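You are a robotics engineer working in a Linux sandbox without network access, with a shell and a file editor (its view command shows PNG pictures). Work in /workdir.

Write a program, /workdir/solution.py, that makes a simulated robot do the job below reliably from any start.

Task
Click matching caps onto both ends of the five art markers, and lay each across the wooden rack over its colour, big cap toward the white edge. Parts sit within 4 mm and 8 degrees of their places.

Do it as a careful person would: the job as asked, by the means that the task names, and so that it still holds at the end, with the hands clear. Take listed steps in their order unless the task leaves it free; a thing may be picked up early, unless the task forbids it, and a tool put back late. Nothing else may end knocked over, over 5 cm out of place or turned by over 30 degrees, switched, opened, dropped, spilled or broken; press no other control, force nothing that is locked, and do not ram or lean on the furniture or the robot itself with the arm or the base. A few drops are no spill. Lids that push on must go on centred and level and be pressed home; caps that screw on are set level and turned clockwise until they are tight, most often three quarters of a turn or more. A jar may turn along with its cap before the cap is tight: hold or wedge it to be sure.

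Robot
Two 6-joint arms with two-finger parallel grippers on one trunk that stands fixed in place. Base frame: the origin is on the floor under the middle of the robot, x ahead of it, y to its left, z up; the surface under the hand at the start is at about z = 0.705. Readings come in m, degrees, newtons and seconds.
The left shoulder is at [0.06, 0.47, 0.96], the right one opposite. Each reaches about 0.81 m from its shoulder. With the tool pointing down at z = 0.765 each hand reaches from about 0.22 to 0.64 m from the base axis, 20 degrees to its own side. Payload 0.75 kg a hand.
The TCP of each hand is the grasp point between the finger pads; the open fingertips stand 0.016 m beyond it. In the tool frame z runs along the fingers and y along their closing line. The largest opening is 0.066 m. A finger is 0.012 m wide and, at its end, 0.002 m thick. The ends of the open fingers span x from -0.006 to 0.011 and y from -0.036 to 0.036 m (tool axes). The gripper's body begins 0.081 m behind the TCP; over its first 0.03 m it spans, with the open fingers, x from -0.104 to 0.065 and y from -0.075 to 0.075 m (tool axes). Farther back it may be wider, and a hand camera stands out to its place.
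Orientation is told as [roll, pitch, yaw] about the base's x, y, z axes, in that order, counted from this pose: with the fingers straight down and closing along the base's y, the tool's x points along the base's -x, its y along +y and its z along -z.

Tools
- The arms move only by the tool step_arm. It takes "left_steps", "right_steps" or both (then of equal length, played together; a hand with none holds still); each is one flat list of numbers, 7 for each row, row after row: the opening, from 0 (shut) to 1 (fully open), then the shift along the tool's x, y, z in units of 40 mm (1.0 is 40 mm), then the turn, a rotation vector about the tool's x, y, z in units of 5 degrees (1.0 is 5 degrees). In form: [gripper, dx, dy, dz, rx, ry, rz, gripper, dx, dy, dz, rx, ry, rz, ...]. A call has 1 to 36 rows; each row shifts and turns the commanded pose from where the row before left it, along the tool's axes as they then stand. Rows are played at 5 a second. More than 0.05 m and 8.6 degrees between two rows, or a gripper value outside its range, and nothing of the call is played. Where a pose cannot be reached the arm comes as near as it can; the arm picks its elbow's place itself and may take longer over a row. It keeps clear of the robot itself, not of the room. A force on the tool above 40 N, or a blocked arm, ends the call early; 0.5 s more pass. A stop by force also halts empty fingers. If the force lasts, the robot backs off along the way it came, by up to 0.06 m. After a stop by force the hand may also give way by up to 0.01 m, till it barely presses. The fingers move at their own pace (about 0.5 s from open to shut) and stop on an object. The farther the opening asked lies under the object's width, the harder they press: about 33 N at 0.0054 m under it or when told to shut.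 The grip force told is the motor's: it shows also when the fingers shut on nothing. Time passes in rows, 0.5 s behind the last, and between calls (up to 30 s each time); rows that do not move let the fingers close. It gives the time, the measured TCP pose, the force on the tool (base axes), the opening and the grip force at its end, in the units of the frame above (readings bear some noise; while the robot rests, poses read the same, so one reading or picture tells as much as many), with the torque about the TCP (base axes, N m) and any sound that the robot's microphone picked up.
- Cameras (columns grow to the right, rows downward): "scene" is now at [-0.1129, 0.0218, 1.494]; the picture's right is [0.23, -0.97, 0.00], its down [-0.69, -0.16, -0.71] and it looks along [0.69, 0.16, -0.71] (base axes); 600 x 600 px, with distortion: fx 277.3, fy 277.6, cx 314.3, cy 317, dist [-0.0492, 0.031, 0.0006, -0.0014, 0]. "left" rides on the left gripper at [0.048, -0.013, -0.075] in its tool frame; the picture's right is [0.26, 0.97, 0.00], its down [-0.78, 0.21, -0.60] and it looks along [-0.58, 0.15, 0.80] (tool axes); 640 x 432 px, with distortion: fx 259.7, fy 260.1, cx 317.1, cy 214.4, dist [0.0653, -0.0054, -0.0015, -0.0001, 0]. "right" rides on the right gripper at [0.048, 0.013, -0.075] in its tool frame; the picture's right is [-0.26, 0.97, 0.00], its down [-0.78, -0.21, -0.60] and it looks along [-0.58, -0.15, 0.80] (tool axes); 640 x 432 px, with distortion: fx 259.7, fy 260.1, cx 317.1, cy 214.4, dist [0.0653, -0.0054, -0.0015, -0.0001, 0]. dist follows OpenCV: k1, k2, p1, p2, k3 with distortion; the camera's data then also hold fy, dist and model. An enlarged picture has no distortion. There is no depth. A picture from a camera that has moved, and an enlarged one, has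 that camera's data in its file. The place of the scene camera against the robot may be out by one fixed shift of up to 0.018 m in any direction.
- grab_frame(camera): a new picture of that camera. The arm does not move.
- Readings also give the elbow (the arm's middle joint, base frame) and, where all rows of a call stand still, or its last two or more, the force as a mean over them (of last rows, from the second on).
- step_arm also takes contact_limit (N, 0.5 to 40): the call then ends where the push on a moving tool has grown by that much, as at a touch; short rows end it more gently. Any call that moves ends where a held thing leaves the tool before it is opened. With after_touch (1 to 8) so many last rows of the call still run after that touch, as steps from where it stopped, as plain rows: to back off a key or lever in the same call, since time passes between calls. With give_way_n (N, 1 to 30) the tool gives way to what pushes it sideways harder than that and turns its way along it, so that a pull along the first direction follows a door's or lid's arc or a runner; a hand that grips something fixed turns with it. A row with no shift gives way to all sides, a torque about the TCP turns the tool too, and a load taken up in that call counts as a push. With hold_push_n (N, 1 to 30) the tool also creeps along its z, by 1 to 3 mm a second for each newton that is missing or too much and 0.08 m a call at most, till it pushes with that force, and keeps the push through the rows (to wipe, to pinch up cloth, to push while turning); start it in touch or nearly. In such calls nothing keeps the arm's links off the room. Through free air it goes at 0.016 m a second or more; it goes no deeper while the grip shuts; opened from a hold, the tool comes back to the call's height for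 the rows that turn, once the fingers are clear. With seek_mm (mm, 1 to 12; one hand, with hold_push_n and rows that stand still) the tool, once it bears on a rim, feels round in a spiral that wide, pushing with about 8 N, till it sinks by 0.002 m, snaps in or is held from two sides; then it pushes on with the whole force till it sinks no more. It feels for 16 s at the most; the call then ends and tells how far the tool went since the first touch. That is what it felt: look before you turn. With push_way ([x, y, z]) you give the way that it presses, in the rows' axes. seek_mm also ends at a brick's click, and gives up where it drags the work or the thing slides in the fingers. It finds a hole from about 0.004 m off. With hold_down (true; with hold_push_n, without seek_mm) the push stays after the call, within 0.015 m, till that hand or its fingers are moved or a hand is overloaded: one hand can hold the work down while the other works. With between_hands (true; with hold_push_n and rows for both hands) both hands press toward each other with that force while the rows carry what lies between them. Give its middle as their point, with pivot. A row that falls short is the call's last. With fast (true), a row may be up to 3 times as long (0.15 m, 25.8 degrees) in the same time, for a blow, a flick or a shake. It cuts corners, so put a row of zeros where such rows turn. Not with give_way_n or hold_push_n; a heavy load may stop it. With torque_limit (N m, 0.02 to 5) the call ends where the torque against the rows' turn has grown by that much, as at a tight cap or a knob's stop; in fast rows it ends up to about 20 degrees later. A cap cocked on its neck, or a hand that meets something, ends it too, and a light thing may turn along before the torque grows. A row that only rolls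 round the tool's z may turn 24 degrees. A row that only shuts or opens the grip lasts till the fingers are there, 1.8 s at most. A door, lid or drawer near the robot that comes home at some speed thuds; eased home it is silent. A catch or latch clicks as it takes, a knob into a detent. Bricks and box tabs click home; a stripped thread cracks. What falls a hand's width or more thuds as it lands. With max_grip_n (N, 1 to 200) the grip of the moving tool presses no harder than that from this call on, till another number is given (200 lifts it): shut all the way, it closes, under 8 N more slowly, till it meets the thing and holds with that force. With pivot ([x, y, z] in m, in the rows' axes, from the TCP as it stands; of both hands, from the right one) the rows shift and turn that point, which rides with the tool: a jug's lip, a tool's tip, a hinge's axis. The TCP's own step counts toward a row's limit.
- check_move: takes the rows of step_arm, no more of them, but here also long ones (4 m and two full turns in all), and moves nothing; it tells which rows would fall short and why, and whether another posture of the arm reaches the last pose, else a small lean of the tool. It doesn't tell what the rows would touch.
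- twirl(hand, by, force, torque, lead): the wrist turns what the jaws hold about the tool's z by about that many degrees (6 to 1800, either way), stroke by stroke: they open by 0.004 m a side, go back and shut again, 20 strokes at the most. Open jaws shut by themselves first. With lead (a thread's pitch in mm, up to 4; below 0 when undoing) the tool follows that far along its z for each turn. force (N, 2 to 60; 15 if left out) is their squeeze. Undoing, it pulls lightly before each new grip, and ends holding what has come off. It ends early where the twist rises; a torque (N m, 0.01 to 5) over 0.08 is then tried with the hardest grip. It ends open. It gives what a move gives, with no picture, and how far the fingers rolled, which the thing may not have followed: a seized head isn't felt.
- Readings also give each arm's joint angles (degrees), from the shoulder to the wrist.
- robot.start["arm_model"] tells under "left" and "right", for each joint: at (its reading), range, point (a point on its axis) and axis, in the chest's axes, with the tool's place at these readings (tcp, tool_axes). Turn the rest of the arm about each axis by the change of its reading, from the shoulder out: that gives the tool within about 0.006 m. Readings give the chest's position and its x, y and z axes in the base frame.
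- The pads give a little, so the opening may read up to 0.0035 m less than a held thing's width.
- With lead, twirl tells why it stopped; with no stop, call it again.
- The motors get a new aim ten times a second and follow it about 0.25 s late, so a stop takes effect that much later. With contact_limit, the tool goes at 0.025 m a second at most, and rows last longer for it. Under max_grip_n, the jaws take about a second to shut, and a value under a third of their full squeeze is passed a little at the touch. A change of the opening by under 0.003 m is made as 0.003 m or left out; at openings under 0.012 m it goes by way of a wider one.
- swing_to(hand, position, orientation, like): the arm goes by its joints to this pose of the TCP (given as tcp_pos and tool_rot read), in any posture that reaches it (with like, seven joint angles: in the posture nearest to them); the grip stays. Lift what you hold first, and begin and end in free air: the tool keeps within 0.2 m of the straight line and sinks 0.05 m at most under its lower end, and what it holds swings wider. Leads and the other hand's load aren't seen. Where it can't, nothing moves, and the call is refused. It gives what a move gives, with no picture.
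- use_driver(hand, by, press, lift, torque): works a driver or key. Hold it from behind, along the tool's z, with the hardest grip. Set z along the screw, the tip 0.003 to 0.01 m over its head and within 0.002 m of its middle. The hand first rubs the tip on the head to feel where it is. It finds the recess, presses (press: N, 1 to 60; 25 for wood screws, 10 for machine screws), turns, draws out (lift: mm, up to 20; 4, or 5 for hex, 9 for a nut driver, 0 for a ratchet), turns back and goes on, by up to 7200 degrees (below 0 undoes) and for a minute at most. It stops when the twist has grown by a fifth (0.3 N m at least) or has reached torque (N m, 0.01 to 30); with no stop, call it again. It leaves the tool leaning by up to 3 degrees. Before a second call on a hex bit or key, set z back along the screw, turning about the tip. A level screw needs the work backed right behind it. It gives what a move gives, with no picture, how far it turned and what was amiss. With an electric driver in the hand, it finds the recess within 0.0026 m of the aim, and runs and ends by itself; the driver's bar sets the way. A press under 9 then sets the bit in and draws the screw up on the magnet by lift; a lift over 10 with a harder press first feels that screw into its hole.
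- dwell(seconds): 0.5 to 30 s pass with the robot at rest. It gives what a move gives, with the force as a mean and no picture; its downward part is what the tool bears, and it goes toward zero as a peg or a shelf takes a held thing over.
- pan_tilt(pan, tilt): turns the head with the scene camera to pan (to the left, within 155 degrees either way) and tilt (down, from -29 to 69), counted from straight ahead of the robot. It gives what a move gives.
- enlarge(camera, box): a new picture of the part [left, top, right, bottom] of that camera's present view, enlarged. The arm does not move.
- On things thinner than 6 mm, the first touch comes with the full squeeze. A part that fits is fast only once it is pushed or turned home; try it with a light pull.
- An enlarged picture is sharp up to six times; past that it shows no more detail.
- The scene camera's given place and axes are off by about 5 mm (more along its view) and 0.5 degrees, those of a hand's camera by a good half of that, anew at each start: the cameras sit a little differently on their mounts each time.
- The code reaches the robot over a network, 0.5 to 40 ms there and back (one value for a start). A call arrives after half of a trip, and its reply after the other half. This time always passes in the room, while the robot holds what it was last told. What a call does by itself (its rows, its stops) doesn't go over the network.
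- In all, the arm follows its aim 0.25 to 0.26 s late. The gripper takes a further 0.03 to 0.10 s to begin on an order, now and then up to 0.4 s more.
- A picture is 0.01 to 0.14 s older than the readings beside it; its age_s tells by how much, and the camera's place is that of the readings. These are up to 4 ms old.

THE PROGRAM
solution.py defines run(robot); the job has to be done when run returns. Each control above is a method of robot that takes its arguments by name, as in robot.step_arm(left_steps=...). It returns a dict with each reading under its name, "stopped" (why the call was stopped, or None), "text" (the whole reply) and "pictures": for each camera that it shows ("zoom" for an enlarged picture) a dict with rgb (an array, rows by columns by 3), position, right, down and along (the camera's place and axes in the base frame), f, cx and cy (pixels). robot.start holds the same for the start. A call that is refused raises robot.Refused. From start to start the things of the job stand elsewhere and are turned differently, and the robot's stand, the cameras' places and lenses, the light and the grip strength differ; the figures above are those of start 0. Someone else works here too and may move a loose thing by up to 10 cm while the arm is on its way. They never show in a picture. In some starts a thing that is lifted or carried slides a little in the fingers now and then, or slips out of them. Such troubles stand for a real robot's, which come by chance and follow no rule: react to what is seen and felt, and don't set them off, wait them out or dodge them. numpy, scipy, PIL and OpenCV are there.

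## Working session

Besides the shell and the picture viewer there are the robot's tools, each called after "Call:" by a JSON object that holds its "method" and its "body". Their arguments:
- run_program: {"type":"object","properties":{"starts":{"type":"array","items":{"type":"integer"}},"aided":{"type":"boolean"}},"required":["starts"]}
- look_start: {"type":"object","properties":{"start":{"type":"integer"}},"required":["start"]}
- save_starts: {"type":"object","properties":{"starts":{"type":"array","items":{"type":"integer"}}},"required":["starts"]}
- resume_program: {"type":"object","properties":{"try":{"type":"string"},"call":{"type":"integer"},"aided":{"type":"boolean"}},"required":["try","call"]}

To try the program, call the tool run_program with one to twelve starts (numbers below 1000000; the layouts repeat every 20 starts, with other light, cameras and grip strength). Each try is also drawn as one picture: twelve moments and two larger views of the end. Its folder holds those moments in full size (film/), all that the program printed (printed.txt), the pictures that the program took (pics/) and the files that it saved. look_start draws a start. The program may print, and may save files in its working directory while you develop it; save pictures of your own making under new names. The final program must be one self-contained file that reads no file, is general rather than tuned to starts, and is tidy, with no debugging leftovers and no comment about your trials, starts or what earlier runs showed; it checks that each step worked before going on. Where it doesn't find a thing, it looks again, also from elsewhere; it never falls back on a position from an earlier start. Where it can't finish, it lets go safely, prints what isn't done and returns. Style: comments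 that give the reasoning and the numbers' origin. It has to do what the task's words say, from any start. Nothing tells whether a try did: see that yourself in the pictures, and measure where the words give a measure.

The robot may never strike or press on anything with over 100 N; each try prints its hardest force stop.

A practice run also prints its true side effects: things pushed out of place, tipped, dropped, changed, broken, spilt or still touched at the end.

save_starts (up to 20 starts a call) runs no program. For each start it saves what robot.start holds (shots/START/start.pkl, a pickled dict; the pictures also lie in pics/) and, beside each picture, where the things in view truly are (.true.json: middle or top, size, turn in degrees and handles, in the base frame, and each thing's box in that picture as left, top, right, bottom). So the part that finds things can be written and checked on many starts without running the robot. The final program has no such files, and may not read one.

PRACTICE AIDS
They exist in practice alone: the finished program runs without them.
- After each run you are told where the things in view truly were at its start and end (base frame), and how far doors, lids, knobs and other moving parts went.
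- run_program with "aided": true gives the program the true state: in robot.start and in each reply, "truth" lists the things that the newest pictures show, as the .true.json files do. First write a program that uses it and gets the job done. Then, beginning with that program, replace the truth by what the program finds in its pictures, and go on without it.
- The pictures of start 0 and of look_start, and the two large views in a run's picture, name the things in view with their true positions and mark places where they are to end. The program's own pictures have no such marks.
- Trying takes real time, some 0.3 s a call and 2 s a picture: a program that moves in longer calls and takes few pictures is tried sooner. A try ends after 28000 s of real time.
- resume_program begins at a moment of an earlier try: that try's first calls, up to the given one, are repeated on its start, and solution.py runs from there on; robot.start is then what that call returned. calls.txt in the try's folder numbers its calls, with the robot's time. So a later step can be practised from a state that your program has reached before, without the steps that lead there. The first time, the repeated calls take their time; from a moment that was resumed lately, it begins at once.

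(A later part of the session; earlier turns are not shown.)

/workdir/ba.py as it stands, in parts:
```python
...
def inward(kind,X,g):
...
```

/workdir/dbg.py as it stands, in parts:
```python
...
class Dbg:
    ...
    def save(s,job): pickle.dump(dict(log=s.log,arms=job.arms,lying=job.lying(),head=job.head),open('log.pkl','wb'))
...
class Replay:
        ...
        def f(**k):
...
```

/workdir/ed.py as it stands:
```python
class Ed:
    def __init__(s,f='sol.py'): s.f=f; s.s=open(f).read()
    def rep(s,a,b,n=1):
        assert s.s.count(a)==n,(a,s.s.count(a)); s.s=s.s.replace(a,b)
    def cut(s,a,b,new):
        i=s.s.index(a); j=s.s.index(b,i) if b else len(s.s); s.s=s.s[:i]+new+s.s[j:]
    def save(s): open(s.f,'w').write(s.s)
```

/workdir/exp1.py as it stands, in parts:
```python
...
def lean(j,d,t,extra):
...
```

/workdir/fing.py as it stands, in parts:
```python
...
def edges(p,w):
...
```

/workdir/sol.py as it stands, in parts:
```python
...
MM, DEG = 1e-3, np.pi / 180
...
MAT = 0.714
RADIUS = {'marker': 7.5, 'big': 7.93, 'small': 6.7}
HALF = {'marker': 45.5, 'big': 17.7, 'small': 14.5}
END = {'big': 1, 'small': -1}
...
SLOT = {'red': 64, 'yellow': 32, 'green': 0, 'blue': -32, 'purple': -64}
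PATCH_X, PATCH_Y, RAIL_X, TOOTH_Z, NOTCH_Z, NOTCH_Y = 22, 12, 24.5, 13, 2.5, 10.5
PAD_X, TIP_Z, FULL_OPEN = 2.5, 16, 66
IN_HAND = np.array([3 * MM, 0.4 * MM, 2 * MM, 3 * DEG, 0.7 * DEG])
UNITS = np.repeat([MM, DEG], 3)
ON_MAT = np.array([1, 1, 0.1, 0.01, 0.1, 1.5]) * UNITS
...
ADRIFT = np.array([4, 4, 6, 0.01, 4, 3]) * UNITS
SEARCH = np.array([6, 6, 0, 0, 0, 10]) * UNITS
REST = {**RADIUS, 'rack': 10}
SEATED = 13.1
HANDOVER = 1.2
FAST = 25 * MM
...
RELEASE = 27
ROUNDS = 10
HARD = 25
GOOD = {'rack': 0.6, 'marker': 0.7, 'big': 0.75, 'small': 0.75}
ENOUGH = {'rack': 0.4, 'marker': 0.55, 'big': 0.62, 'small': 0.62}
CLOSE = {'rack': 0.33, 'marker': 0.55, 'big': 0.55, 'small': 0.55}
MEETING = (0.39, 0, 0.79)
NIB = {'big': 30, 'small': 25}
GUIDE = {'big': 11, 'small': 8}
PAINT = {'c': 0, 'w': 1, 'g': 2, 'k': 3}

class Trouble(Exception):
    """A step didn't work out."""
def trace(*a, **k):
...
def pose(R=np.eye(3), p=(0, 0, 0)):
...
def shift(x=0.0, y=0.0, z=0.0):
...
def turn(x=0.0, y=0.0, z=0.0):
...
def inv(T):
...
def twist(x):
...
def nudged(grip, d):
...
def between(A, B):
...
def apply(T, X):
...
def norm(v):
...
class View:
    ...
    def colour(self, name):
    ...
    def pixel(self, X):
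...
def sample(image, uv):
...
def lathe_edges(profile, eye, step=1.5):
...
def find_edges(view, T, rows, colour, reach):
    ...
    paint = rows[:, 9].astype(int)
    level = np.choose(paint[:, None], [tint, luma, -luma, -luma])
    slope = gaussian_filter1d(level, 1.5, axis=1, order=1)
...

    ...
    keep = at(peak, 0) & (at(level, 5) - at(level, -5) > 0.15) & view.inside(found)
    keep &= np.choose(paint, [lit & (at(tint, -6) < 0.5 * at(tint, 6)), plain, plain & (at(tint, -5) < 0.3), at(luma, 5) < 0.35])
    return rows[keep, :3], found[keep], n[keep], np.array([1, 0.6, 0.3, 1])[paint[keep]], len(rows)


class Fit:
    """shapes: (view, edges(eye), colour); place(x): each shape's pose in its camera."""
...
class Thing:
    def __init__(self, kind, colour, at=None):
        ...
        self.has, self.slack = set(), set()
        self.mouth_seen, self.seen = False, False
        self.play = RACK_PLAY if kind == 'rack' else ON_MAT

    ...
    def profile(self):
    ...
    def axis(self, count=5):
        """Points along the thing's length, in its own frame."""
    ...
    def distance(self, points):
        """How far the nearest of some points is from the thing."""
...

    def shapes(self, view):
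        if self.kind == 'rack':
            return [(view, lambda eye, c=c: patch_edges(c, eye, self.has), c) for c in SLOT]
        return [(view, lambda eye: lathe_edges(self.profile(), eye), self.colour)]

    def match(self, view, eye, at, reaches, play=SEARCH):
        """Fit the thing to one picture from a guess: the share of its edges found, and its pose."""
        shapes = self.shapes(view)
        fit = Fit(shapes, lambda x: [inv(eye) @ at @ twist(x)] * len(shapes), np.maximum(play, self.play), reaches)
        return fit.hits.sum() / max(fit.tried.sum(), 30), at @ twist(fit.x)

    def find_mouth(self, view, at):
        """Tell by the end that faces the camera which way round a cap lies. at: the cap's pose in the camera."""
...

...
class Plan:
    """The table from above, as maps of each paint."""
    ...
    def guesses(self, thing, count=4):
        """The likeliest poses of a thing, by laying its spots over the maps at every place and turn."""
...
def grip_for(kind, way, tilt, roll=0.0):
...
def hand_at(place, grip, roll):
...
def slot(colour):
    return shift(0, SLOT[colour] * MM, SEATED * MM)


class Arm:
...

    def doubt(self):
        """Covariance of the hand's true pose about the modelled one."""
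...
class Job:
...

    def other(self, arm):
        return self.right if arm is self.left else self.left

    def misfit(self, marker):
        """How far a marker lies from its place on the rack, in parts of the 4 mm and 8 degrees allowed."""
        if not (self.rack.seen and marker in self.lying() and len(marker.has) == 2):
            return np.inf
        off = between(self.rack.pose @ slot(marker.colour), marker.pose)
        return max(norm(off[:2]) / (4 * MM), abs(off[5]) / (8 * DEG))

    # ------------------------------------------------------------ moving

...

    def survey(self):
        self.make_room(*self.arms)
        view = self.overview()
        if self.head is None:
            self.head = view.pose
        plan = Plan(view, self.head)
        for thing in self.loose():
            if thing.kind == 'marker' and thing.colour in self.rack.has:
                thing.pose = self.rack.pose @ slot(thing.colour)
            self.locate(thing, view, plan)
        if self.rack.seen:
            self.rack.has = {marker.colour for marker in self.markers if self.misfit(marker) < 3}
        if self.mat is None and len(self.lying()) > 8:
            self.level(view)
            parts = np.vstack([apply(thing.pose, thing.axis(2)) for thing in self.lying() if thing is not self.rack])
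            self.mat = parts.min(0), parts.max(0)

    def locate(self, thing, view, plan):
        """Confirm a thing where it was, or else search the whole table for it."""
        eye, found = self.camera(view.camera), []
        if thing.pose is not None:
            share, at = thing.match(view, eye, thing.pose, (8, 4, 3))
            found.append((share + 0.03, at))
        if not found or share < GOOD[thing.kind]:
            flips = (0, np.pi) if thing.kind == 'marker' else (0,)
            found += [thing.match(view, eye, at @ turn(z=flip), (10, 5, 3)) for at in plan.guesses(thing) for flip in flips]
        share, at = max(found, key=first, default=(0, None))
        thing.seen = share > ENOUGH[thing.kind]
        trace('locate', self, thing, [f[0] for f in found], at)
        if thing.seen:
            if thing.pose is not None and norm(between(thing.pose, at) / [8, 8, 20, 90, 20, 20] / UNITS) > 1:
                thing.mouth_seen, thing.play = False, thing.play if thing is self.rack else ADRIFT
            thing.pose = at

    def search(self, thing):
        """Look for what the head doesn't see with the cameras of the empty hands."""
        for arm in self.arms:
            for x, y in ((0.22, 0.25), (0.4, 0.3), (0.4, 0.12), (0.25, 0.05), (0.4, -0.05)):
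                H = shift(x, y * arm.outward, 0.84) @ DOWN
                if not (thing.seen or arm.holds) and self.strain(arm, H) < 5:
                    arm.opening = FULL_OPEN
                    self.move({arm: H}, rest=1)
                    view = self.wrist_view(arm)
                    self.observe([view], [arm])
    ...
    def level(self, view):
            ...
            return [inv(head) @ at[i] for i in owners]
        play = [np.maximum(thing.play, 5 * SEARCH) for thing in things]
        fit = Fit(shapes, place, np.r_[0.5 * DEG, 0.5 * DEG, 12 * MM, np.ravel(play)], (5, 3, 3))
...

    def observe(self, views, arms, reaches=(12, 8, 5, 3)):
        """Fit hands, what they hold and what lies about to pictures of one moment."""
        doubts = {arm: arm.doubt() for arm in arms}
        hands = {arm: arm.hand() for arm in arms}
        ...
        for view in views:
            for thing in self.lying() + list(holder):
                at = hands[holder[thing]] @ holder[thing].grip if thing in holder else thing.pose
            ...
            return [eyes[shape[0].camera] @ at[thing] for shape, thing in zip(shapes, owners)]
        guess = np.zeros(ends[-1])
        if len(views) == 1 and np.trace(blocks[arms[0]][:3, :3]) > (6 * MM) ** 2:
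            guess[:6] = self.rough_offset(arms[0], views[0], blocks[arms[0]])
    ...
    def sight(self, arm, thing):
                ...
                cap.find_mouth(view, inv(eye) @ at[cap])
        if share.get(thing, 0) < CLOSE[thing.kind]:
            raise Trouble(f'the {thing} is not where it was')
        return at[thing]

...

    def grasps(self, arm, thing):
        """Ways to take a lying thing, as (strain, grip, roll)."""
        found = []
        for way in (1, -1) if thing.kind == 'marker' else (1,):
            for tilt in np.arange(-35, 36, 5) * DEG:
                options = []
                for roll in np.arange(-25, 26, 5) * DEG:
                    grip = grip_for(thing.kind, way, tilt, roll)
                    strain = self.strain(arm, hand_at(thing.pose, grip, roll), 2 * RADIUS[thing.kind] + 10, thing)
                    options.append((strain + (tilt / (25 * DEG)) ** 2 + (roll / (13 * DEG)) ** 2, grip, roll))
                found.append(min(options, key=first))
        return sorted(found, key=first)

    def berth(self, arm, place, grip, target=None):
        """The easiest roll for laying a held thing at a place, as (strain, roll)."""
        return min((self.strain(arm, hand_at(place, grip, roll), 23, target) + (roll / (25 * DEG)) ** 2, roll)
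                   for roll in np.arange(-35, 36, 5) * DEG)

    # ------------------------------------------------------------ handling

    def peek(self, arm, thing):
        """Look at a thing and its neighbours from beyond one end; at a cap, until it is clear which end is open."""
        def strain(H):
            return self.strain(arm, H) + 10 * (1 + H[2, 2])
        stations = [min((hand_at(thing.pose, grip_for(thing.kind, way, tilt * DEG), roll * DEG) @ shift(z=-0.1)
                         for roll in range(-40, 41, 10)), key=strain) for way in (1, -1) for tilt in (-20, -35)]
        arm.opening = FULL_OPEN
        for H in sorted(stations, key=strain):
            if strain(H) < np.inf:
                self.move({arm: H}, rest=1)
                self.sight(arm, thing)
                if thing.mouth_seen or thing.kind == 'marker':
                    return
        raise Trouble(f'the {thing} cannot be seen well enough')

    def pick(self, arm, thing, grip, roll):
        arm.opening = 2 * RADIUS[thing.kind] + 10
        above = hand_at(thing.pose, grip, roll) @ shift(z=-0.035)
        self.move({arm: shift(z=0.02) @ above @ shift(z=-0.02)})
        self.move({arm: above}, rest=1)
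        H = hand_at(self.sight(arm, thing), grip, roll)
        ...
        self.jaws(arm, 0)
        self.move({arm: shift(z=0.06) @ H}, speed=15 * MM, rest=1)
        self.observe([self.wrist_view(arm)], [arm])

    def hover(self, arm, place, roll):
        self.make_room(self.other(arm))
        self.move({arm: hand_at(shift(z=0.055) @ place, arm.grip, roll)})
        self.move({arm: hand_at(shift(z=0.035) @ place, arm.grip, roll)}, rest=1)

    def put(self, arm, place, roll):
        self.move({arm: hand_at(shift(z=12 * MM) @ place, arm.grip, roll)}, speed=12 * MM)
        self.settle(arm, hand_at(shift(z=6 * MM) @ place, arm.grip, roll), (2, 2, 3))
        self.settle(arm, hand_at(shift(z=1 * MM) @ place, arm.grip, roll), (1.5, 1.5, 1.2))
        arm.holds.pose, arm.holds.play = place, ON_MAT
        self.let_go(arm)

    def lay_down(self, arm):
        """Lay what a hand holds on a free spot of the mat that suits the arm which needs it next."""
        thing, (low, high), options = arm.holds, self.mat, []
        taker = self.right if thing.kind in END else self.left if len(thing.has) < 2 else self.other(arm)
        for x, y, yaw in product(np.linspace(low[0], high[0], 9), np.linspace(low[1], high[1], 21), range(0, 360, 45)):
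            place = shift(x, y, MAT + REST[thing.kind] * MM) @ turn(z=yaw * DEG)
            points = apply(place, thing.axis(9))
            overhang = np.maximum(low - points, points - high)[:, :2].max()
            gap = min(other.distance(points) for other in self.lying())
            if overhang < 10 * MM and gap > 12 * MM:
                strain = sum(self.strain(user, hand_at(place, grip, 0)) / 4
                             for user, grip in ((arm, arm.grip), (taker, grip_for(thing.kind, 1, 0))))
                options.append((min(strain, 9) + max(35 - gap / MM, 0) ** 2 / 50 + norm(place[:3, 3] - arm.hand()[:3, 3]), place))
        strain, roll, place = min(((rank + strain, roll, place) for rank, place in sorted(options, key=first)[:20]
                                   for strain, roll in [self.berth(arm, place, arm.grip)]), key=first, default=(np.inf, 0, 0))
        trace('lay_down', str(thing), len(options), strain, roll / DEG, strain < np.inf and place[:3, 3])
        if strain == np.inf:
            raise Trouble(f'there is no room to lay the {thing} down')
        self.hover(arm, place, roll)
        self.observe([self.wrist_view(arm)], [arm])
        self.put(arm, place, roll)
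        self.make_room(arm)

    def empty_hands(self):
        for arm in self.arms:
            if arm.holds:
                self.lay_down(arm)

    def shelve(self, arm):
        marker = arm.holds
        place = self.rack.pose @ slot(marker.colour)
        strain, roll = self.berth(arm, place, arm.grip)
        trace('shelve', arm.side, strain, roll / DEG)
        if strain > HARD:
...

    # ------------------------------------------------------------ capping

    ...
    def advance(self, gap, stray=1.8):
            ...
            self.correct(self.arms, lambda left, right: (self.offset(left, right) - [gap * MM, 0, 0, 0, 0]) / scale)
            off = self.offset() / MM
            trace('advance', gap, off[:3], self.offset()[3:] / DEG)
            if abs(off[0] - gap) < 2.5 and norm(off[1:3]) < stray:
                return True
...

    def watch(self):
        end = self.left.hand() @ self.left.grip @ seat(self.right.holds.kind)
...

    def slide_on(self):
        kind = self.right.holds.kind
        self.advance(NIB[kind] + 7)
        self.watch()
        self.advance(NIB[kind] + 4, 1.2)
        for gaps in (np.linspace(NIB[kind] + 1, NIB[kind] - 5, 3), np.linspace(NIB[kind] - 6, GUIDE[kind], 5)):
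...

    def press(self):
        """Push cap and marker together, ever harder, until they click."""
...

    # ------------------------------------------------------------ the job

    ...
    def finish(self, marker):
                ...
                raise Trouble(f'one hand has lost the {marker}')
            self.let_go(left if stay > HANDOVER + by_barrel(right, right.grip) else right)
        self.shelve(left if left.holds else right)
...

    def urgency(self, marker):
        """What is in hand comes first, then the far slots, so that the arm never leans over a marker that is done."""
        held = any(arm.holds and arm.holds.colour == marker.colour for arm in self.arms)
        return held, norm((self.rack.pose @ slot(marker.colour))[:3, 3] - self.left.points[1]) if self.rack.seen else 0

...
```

```bash
cd /workdir; cat > e2.py <<'E'
from ed import Ed
e=Ed()
# ---- edges at a cap's front
e.rep("PAINT = {'c': 0, 'w': 1, 'g': 2, 'k': 3}","PAINT = {'c': 0, 'w': 1, 'g': 2, 'k': 3, 'e': 4}")
e.rep("level = np.choose(paint[:, None], [tint, luma, -luma, -luma])","level = np.choose(paint[:, None], [tint, luma, -luma, -luma, tint])")
e.rep("""    keep &= np.choose(paint, [lit & (at(tint, -6) < 0.5 * at(tint, 6)), plain, plain & (at(tint, -5) < 0.3), at(luma, 5) < 0.35])
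    return rows[keep, :3], found[keep], n[keep], np.array([1, 0.6, 0.3, 1])[paint[keep]], len(rows)
""","""    tinted = at(tint, -6) < 0.5 * at(tint, 6)
    keep &= np.choose(paint, [lit & tinted, plain, plain & (at(tint, -5) < 0.3), at(luma, 5) < 0.35, tinted])
    return rows[keep, :3], found[keep], n[keep], np.array([1, 0.6, 0.3, 1, 1])[paint[keep]], len(rows)
""")
e.rep("""        return [(view, lambda eye: lathe_edges(self.profile(), eye), self.colour)]
""","""        return [(view, self.edges, self.colour)]
""")
e.rep("""    def shapes(self, view):
""","""    def edges(self, eye):
        rows = lathe_edges(self.profile(), eye)
        if self.kind in END:
            rows[rows[:, 0] > (HALF[self.kind] - 7) * MM, 9] = PAINT['e']
        return rows

    def shapes(self, view):
""")
e.rep("""        fit = Fit(shapes, lambda x: [inv(eye) @ at @ twist(x)] * len(shapes), np.maximum(play, self.play), reaches)
""","""        play = np.maximum(SEARCH, ON_MAT if self.kind == 'rack' else self.play)
        fit = Fit(shapes, lambda x: [inv(eye) @ at @ twist(x)] * len(shapes), play, reaches)
""")
e.rep("def match(self, view, eye, at, reaches, play=SEARCH):","def match(self, view, eye, at, reaches):")
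e.rep("""        self.mouth_seen, self.seen = False, False
""","""        self.mouth_seen, self.seen, self.missed = False, False, None
        self.rounds = self.shelved = self.squeezed = 0
""")
e.rep("""    def find_mouth(self, view, at):""","""    def wears(self, kind, view, eye):
        \"\"\"Whether a marker shows this cap's colour where the bare nib's holder would be grey.\"\"\"
        spots = apply(inv(eye) @ self.pose @ seat(kind), np.array([[x, 0, 0] for x in (9, 12, 15)]) * MM)
        return sample(view.colour(self.colour), view.pixel(spots)[None]).max() > 0.15

    def find_mouth(self, view, at):""")
e.rep("    return shift(0, SLOT[colour] * MM, SEATED * MM)\n","""    return shift(CENTRED * MM, SLOT[colour] * MM, SEATED * MM)


def face(kind):
    \"\"\"The closed end of this cap on a marker, in the marker's frame, with x pointing inward.\"\"\"
    return seat(kind) @ shift(2 * HALF[kind] * MM) @ turn(z=np.pi)


def poke(place, roll):
    \"\"\"Pose of a shut hand that leans back and pushes with the corner of its fingertips along the x axis of a place.\"\"\"
    return hand_at(place, shift(7.45 * MM, 0, TIP_Z * MM) @ turn(y=-25 * DEG) @ turn(x=np.pi), roll)
""")
e.rep("SEATED = 13.1\n","SEATED, CENTRED = 13.1, -1.2\n")
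e.rep("ENOUGH = {'rack': 0.4, 'marker': 0.55, 'big': 0.62, 'small': 0.62}","ENOUGH = {'rack': 0.35, 'marker': 0.5, 'big': 0.55, 'small': 0.55}")
e.rep("CLOSE = {'rack': 0.33,","CLOSE = {'rack': 0.25,")
e.rep("MEETING = (0.39, 0, 0.79)\n","FORCES = np.r_[3:15:3, 15:32:1.5]\n")
e.rep("ROUNDS = 10\n","ROUNDS = 12\n")
e.cut("    def misfit(self, marker):","    # ------------------------------------------------------------ moving",'''    def misfit(self, marker):
        """How far a marker lies from its place on the rack, in parts of what is accepted."""
        if not (self.rack.seen and marker in self.lying() and len(marker.has) == 2):
            return np.inf
        off = between(self.rack.pose @ slot(marker.colour), marker.pose) / UNITS
        return np.abs(off[[0, 1, 5]] / [min(1.7 + 0.5 * marker.shelved, 3.2), 4, 4]).max()

''')
e.cut("    def survey(self):","    def search(self, thing):",'''    def survey(self):
        self.make_room(*self.arms)
        view = self.overview()
        if self.head is None:
            self.head = view.pose
        plan = Plan(view, self.head)
        for thing in self.loose():
            if thing.kind == 'marker' and thing.colour in self.rack.has:
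                thing.pose = self.rack.pose @ slot(thing.colour)
            self.locate(thing, view, plan)
            gone = {kind for kind in thing.slack if thing.seen and not thing.wears(kind, view, self.head)}
            thing.has, thing.slack = thing.has - gone, thing.slack - gone
        if self.rack.seen:
            self.rack.has = {marker.colour for marker in self.markers if self.misfit(marker) < 4}
        if self.mat is None and len(self.lying()) > 8:
            self.level(view)
            parts = np.vstack([apply(thing.pose, thing.axis(2)) for thing in self.lying() if thing is not self.rack])
            self.mat = parts.min(0), parts.max(0)

    def locate(self, thing, view, plan):
        """Confirm a thing where it was, or else search the whole table for it."""
        eye, found = self.camera(view.camera), []
        others = [other for other in self.lying() if other is not thing and (thing.kind in END or other.kind == thing.kind)]

        def rated(at, reaches, bonus=0):
            share, at = thing.match(view, eye, at, reaches)
            taken = any(other.distance(at[None, :3, 3]) < MM for other in others if other.colour in (None, thing.colour))
            missed = view.camera == 'scene' and thing.missed is not None and norm(at[:3, 3] - thing.missed) < 4 * MM
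            return share + bonus - 0.25 * (taken or missed), at
        if thing.pose is not None:
            found.append(rated(thing.pose, (8, 4, 3), 0.05))
        if not found or found[0][0] < GOOD[thing.kind]:
            flips = (0, np.pi) if thing.kind == 'marker' else (0,)
            found += [rated(at @ turn(z=flip), (10, 5, 3)) for at in plan.guesses(thing) for flip in flips]
        share, at = max(found, key=first, default=(0, None))
        thing.seen = share > ENOUGH[thing.kind]
        trace('locate', self, thing, [f[0] for f in found], at)
        if thing.seen:
            if thing.pose is not None and norm(between(thing.pose, at) / [8, 8, 20, 90, 20, 20] / UNITS) > 1:
                thing.mouth_seen, thing.play = False, thing.play if thing is self.rack else ADRIFT
            thing.pose, thing.missed = at, None

''')
e.rep("""                    self.move({arm: H}, rest=1)
                    view = self.wrist_view(arm)""","""                    self.travel({arm: H})
                    view = self.wrist_view(arm)""")
e.rep("play = [np.maximum(thing.play, 5 * SEARCH) for thing in things]","play = [np.maximum(ON_MAT, 5 * SEARCH)] * len(things)")
e.rep('''    def observe(self, views, arms, reaches=(12, 8, 5, 3)):
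        """Fit hands, what they hold and what lies about to pictures of one moment."""
''','''    def find_grip(self, arm, view):
        """Things slide in the fingers: try the grip from several starts, and change to one that fits clearly better."""
        def attempt(slide, pitch):
            grip = nudged(arm.grip, [slide * MM, 0, 0, pitch * DEG, 0])
            fit = Fit(arm.holds.shapes(view), lambda x: [inv(arm.eye) @ nudged(grip, x)], IN_HAND, (10, 5, 3))
            return fit.hits[0], nudged(grip, fit.x)
        hits, grip = max((attempt(*start) for start in product((-14, -7, 0, 7, 14), (-12, 0, 12))), key=first)
        if hits > 1.15 * attempt(0, 0)[0] + 5:
            trace('slid', str(arm.holds), hits, attempt(0, 0)[0], between(arm.grip, grip) / UNITS)
            arm.grip = grip

    def observe(self, views, arms, lying=True):
        """Fit hands, what they hold and what lies about to pictures of one moment."""
        for arm, view in zip(arms, views):
            if arm.holds:
                self.find_grip(arm, view)
''')
e.rep("for thing in self.lying() + list(holder):","for thing in self.lying() * lying + list(holder):")
e.rep("        guess = np.zeros(ends[-1])\n","        guess, reaches = np.zeros(ends[-1]), (12, 8, 5, 3)\n")
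e.rep("""        if share.get(thing, 0) < CLOSE[thing.kind]:
            raise""","""        if share.get(thing, 0) < CLOSE[thing.kind]:
            thing.missed = thing.pose[:3, 3]
            raise""")
# ---- planning
e.cut("    def grasps(self, arm, thing):","    # ------------------------------------------------------------ handling",'''    def grasps(self, arm, thing):
        """Ways to take a lying thing, as (strain, grip, roll). A finished marker may also be taken by a cap."""
        parts = [thing.kind] + (list(END) if len(thing.has - thing.slack) == 2 else [])
        found = []
        for part, way, tilt in product(parts, (1, -1) if thing.kind == 'marker' else (1,), np.arange(-35, 36, 5) * DEG):
            options = []
            for roll in np.arange(-30, 31, 5) * DEG:
                grip = grip_for(part, way, tilt, roll)
                grip = grip if part == thing.kind else marker_in(part, grip)
                strain = self.strain(arm, hand_at(thing.pose, grip, roll), 2 * RADIUS[part] + 10, thing)
                options.append((strain + (tilt / (25 * DEG)) ** 2 + (roll / (13 * DEG)) ** 2 + (part != thing.kind), grip, roll))
            found.append(min(options, key=first))
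        return sorted(found, key=first)

    def berth(self, arm, place, grip, target=None):
        """The easiest roll for laying a held thing at a place, as (strain, roll)."""
        return min((self.strain(arm, hand_at(place, grip, roll), RELEASE, target) + (roll / (15 * DEG)) ** 2, roll)
                   for roll in np.arange(-30, 31, 5) * DEG)

    def effort(self, arm, H):
        """Strain of a pose for pushing: a straight elbow's friction would read as a great force and stop the arm."""
        q = arm.solve(H, exact=False)
        return np.inf if q is None else self.strain(arm, H) + max(75 - q[2] / DEG, 0) ** 2 / 150

    def pokes(self, place):
        """The easiest way for both hands to push on the ends of a marker at a place: (strain, {arm: (cap, roll)})."""
        options = []
        for kinds in (('big', 'small'), ('small', 'big')):
            best = [min((self.effort(arm, poke(place @ face(kind), roll)) + (roll / (25 * DEG)) ** 2, roll)
                        for roll in np.arange(-30, 31, 10) * DEG) for arm, kind in zip(self.arms, kinds)]
            options.append((sum(map(first, best)), {arm: (kind, b[1]) for arm, kind, b in zip(self.arms, kinds, best)}))
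        strain, plan = min(options, key=first)
        return strain + (place[1, 0] / 0.4) ** 2, plan

''')
e.rep("""                self.move({arm: H}, rest=1)
                self.sight(arm, thing)""","""                self.travel({arm: H})
                self.sight(arm, thing)""")
e.rep("        self.move({arm: shift(z=0.02) @ above @ shift(z=-0.02)})\n","        self.travel({arm: shift(z=0.02) @ above @ shift(z=-0.02)})\n")
e.rep("        arm.opening = 2 * RADIUS[thing.kind] + 10\n","        arm.opening = 2 * RADIUS[thing.kind] + 10\n")
e.rep("        self.move({arm: shift(z=0.06) @ H}, speed=15 * MM, rest=1)\n","""        self.move({arm: shift(z=0.015) @ H}, speed=6 * MM, rest=1)
        self.move({arm: shift(z=0.07) @ H}, speed=15 * MM, rest=1)
""")
e.cut("    def hover(self, arm, place, roll):","    def empty_hands(self):",'''    def hover(self, arm, place, roll):
        self.make_room(self.other(arm))
        self.travel({arm: hand_at(shift(z=0.065) @ place, arm.grip, roll)})

    def put(self, arm, place, roll, drop):
        """Let a thing go from just above its place, so that the hand doesn't press on what is below."""
        self.move({arm: hand_at(shift(z=(drop + 10) * MM) @ place, arm.grip, roll)}, speed=12 * MM, rest=1)
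        self.settle(arm, hand_at(shift(z=(drop + 4) * MM) @ place, arm.grip, roll), (1.5, 1.5, 3))
        self.settle(arm, hand_at(shift(z=drop * MM) @ place, arm.grip, roll), (1, 1.5, 1.5), 4)
        arm.holds.pose, arm.holds.play, arm.holds.missed = place, ON_MAT, None
        self.let_go(arm)

    def lay_down(self, arm):
        """Lay what a hand holds on a free spot of the mat that suits whoever needs it next."""
        thing, (low, high), options = arm.holds, self.mat, []
        taker = self.right if thing.kind in END else self.left if len(thing.has) < 2 else self.other(arm)
        to_squeeze = thing.slack and len(thing.has) == 2
        around = [other for other in self.loose() if other.pose is not None]
        for x, y, yaw in product(np.linspace(low[0], high[0], 9), np.linspace(low[1], high[1], 31), range(0, 360, 30)):
            place = shift(x, y, MAT + REST[thing.kind] * MM) @ turn(z=yaw * DEG)
            points = apply(place, thing.axis(2))
            if np.maximum(low - points, points - high)[:, :2].max() > 10 * MM:
                continue
            points = apply(place, thing.axis(15) * (1.35 if to_squeeze else 1))
            gap = min(other.distance(points) for other in around)
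            if gap > 14 * MM:
                now = self.strain(arm, hand_at(place, arm.grip, 0)) / 4
                later = self.pokes(place)[0] if to_squeeze else self.strain(taker, hand_at(place, grip_for(thing.kind, 1, 0), 0)) / 4
                options.append((min(now, 5) + min(later, HARD) + max(35 - gap / MM, 0) ** 2 / 100
                                + norm(place[:3, 3] - arm.hand()[:3, 3]), place))
        strain, roll, place = min(((rank + strain, roll, place) for rank, place in sorted(options, key=first)[:30]
                                   for strain, roll in [self.berth(arm, place, arm.grip)]), key=first, default=(np.inf, 0, 0))
        trace('lay_down', str(thing), len(options), strain, roll / DEG, strain < np.inf and (place[:3, 3], place[:2, 0]))
        if strain == np.inf:
            raise Trouble(f'there is no room to lay the {thing} down')
        self.hover(arm, place, roll)
        self.move({arm: hand_at(shift(z=0.035) @ place, arm.grip, roll)}, rest=1)
        self.observe([self.wrist_view(arm)], [arm])
        self.put(arm, place, roll, 1)
        self.make_room(arm)

''')
e.cut("        self.hover(arm, place, roll)\n        place = self.sight(arm, self.rack)","    # ------------------------------------------------------------ capping",'''        self.hover(arm, place, roll)
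        low = hand_at(shift(z=0.035) @ place, arm.grip, roll)
        patch = apply(place, np.array([[-PATCH_X, 0, -SEATED], [PATCH_X, 0, -SEATED]]) * MM)
        station = min([low] + [shift(z=0.025) @ low @ turn(y=lean * DEG) for lean in (15, 30, 45)],
                      key=lambda H: self.strain(arm, H) / 4 + 20 * (not arm.sees(H, patch)) + norm(between(low, H)[3:]))
        self.move({arm: station}, rest=1)
        place = self.sight(arm, self.rack) @ slot(marker.colour)
        if station is not low:
            self.move({arm: hand_at(shift(z=0.035) @ place, arm.grip, roll)}, speed=15 * MM, rest=1)
            self.observe([self.wrist_view(arm)], [arm])
        self.rack.has.add(marker.colour)
        marker.shelved += 1
        self.put(arm, place, roll, 3)

''')
# ---- capping
e.rep("""            off = self.offset() / MM
            trace('advance'""","""            off = self.offset() / MM
            self.gap = off[0]
            trace('advance'""")
e.cut("    def watch(self):","    def slide_on(self):",'''    def watch(self, afresh=False):
        """Measure cap against marker in three pictures. After a long move, what lies about first gives each hand's lean."""
        end = self.left.hand() @ self.left.grip @ seat(self.right.holds.kind)
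        views = [self.wrist_view(arm) for arm in self.arms] + [self.close_up(end[:3, 3])]
        if afresh:
            self.observe(views, self.arms)
            trace('stage', self.offset()[:3] / MM, self.offset()[3:] / DEG)
        for arm in self.arms:
            arm.loosen((2.5 if afresh else 1) * MM)
        self.observe(views, self.arms, lying=False)
        self.gap = self.offset()[0] / MM
        trace('watch', self.offset()[:3] / MM, self.offset()[3:] / DEG)

    def meet(self):
        """Bring marker and cap into line in the air, the hands rolled apart, where both arms can push well."""
        kind, options = self.right.holds.kind, []
        for x, y, yaw in product((0.39, 0.36, 0.33, 0.3), (0, -0.04, 0.04), range(-30, 31, 10)):
            end = shift(x, y, 0.8) @ turn(z=yaw * DEG)
            cap = end @ turn(x=45 * DEG) @ shift((NIB[kind] + 25 + HALF[kind]) * MM) @ turn(z=np.pi)
            hands = {self.left: end @ turn(x=-48 * DEG) @ inv(seat(kind)) @ inv(self.left.grip), self.right: cap @ inv(self.right.grip)}
            cost = sum(self.effort(arm, H) for arm, H in hands.items()) + ((x - 0.39) / 0.08) ** 2 + (y / 0.06) ** 2 + (yaw / 12) ** 2
            options.append((cost, hands, x, y, yaw))
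        cost, hands, *spot = min(options, key=first)
        trace('meet', round(cost, 1), spot)
        self.travel({arm: shift(0, 0.07 * arm.outward, 0.02) @ H for arm, H in hands.items()})
        self.move(hands, speed=12 * MM, rest=1)
        for arm, H in hands.items():
            self.settle(arm, H, (4, 4, 4))
        if not any(marker.has for marker in self.markers):
            self.watch(afresh=True)
        self.advance(NIB[kind] + 15, 4)

''')
e.rep("""        self.advance(NIB[kind] + 7)
        self.watch()
""","""        self.advance(NIB[kind] + 7)
        self.watch(afresh=True)
""")
e.cut("    def press(self):","    # ------------------------------------------------------------ the job",'''    def draw_off(self):
        for gap in np.linspace(self.offset()[0] / MM, NIB[self.right.holds.kind] + 7, 4)[1:]:
            self.advance(gap, 4)

    def push(self, arm, point, force):
        """The change of an arm's aim that makes it push with this force at this point, by the joints' springs."""
        return arm.chain(arm.q)[1].T @ np.r_[force, np.cross(point - arm.hand()[:3, 3], force)] / arm.STIFFNESS

    def press(self):
        """Push cap and marker together, ever harder, until they click or slide. Tell whether the cap is at its seat."""
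        end, seated = self.left.hand() @ self.left.grip @ seat(self.right.holds.kind), None
        for force, more in zip(FORCES, np.diff(FORCES, prepend=0)):
            self.drive({arm: arm.aim + self.push(arm, end[:3, 3], end[:3, 0] * more * arm.outward) for arm in self.arms},
                       speed=3 * MM, rest=1)
            self.gap = self.offset()[0] / MM
            trace('press', force, self.offset()[:3] / MM, self.offset()[3:] / DEG, self.reply['left_contact_force'], self.reply['right_contact_force'])
            if seated is None and force >= 12:
                seated = self.gap
            if self.snaps or (seated is not None and (seated > 4 or self.gap < seated - 3.5)):
                break
        self.relax()
        return self.snaps or seated < 4

    def regrip(self, grip):
        """Take the seated cap anew: that frees it of side loads, so all the fingers' friction goes into the push."""
        self.watch()
        self.jaws(self.right, RELEASE)
        self.right.grip = grip
        self.advance(0.5, 1)
        self.jaws(self.right, 0)

    def click(self):
        """Put the cap in the right hand on the marker in the left. Both hands then hold the marker."""
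        left, right = self.arms
        marker, cap, grip = left.holds, right.holds, right.grip
        self.meet()
        self.snaps, fresh = 0, False
        for _ in range(5):
            try:
                if not ((self.gap < GUIDE[cap.kind] + 3 or self.slide_on()) and self.press()):
                    self.draw_off()
                elif not (self.snaps or fresh):
                    self.regrip(grip)
                    fresh = True
                else:
                    break
            except Trouble as trouble:
                print(trouble)
                if self.snaps or not (left.holds and right.holds):
                    break
                self.gap = self.offset()[0] / MM
        trace('clicked', str(cap), self.snaps, fresh, round(self.gap, 1))
        if self.snaps or (left.holds and self.gap < (NIB[cap.kind] if right.holds else GUIDE[cap.kind])):
            marker.has.add(cap.kind)
            if not self.snaps:
                marker.slack.add(cap.kind)
            if right.holds:
                right.holds, right.grip = marker, marker_in(cap.kind, right.grip)
            return
        if left.holds and right.holds:
            cap.mouth_seen = False
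            self.recover()
            self.empty_hands()
        raise Trouble(f'the {cap} has not gone on')

    def squeeze(self, marker):
        """Click home caps that are too stiff for the fingers' friction: both hands push on the ends of the lying marker."""
        strain, plan = self.pokes(marker.pose)
        trace('squeeze', str(marker), strain, [(kind, round(roll / DEG)) for kind, roll in plan.values()])
        if strain > HARD / 2 and marker.rounds % 2:
            arm = min(self.arms, key=lambda arm: self.grasps(arm, marker)[0][0])
            self.fetch(arm, marker)
            return self.lay_down(arm)
        ends = {}
        for arm, (kind, roll) in plan.items():
            arm.opening = 0
            self.travel({arm: poke(shift(z=0.06) @ marker.pose @ face(kind) @ shift(-0.025), roll)})
            self.move({arm: poke(shift(z=0.025) @ marker.pose @ face(kind) @ shift(-0.02), roll)}, rest=1)
            ends[arm] = self.sight(arm, marker) @ face(kind)
        for gap, tolerance in ((15, (3, 2, 1.5)), (5, (2, 1, 1)), (0, (2, 1, 1))):
            for arm, (_, roll) in plan.items():
                self.settle(arm, poke(ends[arm] @ shift(-gap * MM), roll), tolerance)
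        self.snaps, marker.squeezed = 0, marker.squeezed + 1
        try:
            for more in np.diff(FORCES, prepend=0):
                aims = {}
                for arm, end in ends.items():
                    tip = (arm.hand() @ inv(poke(np.eye(4), 0)))[:3, 3]
                    stray = apply(inv(end), tip)[1:] / MM
                    trace('poke', arm.side, more, apply(inv(end), tip) / MM, self.reply[arm.side + '_contact_force'])
                    if norm(stray) > 8:
                        raise Trouble(f'the {marker} gives way sideways')
                    aims[arm] = arm.aim + self.push(arm, tip, end[:3, :3] @ np.r_[more, -0.5 * stray])
                self.drive(aims, speed=3 * MM, rest=1)
                if self.snaps >= len(marker.slack):
                    break
        finally:
            marker.slack = set(list(marker.slack)[self.snaps:])
            self.relax()
        for arm in self.arms:
            self.withdraw(arm)

''')
e.rep("""    def doubt(self):""","""    def loosen(self, play):
        self.cov[15:18, 15:18] += np.eye(3) * play ** 2

    def doubt(self):""")
e.rep("""        place = self.rack.pose @ slot(marker.colour)

        def by_barrel""","""        if self.to_squeeze(marker):
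            return self.empty_hands() if left.holds or right.holds else self.squeeze(marker)
        place = self.rack.pose @ slot(marker.colour)

        def by_barrel""")
e.rep("to_squeeze = thing.slack and len(thing.has) == 2","to_squeeze = self.to_squeeze(thing)")
e.rep("""    def other(self, arm):""","""    def to_squeeze(self, marker):
        return len(marker.has) == 2 and marker.slack and marker.squeezed < 3

    def other(self, arm):""")
e.cut("            self.let_go(left if stay >","    def urgency(self, marker):",'''            self.let_go(left if stay > HANDOVER + by_barrel(right, right.grip) and not marker.slack else right)
        if self.to_squeeze(marker):
            return self.lay_down(left)
        self.shelve(left if left.holds else right)

    def recover(self):
        """Bring both hands up into free air, and make the robot's aim known again by an absolute move."""
        if self.left.holds and self.left.holds is self.right.holds:
            self.let_go(self.right)
        for arm in self.arms:
            if not arm.holds and arm.lowest() < 0.82:
                self.jaws(arm, RELEASE)
                self.withdraw(arm)
        self.make_room(*self.arms)
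        for arm in self.arms:
            self.swing(arm, arm.q + arm.lead(arm.q))

    def todo(self):
        return [marker for marker in self.markers if self.misfit(marker) > 1]

    def work(self):
        for arm in self.arms:
            self.swing(arm, arm.solve(self.aside(arm)))
        self.call('pan_tilt', pan=0, tilt=53)
        self.loop()

    def loop(self):
        shaken = False
        for _ in range(6 * ROUNDS):
            try:
                if shaken:
                    self.recover()
                shaken = False
                self.survey()
                trace('checkpoint', self)
                todo = [marker for marker in self.todo() if marker.rounds < ROUNDS]
                if not todo:
                    return self.empty_hands()
                marker = max(todo, key=self.urgency)
                marker.rounds += 1
                self.finish(marker)
            except (Trouble, self.robot.Refused) as trouble:
                print(f'{trouble}: looking again')
                shaken = True

''')
e.rep("        return held, norm(","        return held, -(marker.rounds // 5), norm(")
e.save()
E
python e2.py; python -c "import sol"; cat > solution.py <<'E'
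import sys; sys.path.insert(0,'/workdir')
from dbg import *
def run(robot):
    d=Dbg(); j=Job(robot)
    try:
        j.work(); print('todo',[str(m) for m in j.todo()],j.reply['clock'])
    finally: d.save(j)
E
cp solution.py stub.py; python tp.py 17
```

```text
17 [ 0.56 -0.09] -21 cap 0.3 |  - r0.3(-10,5)| - r2.3(-20,10)| - r15.4(-20,25)
```

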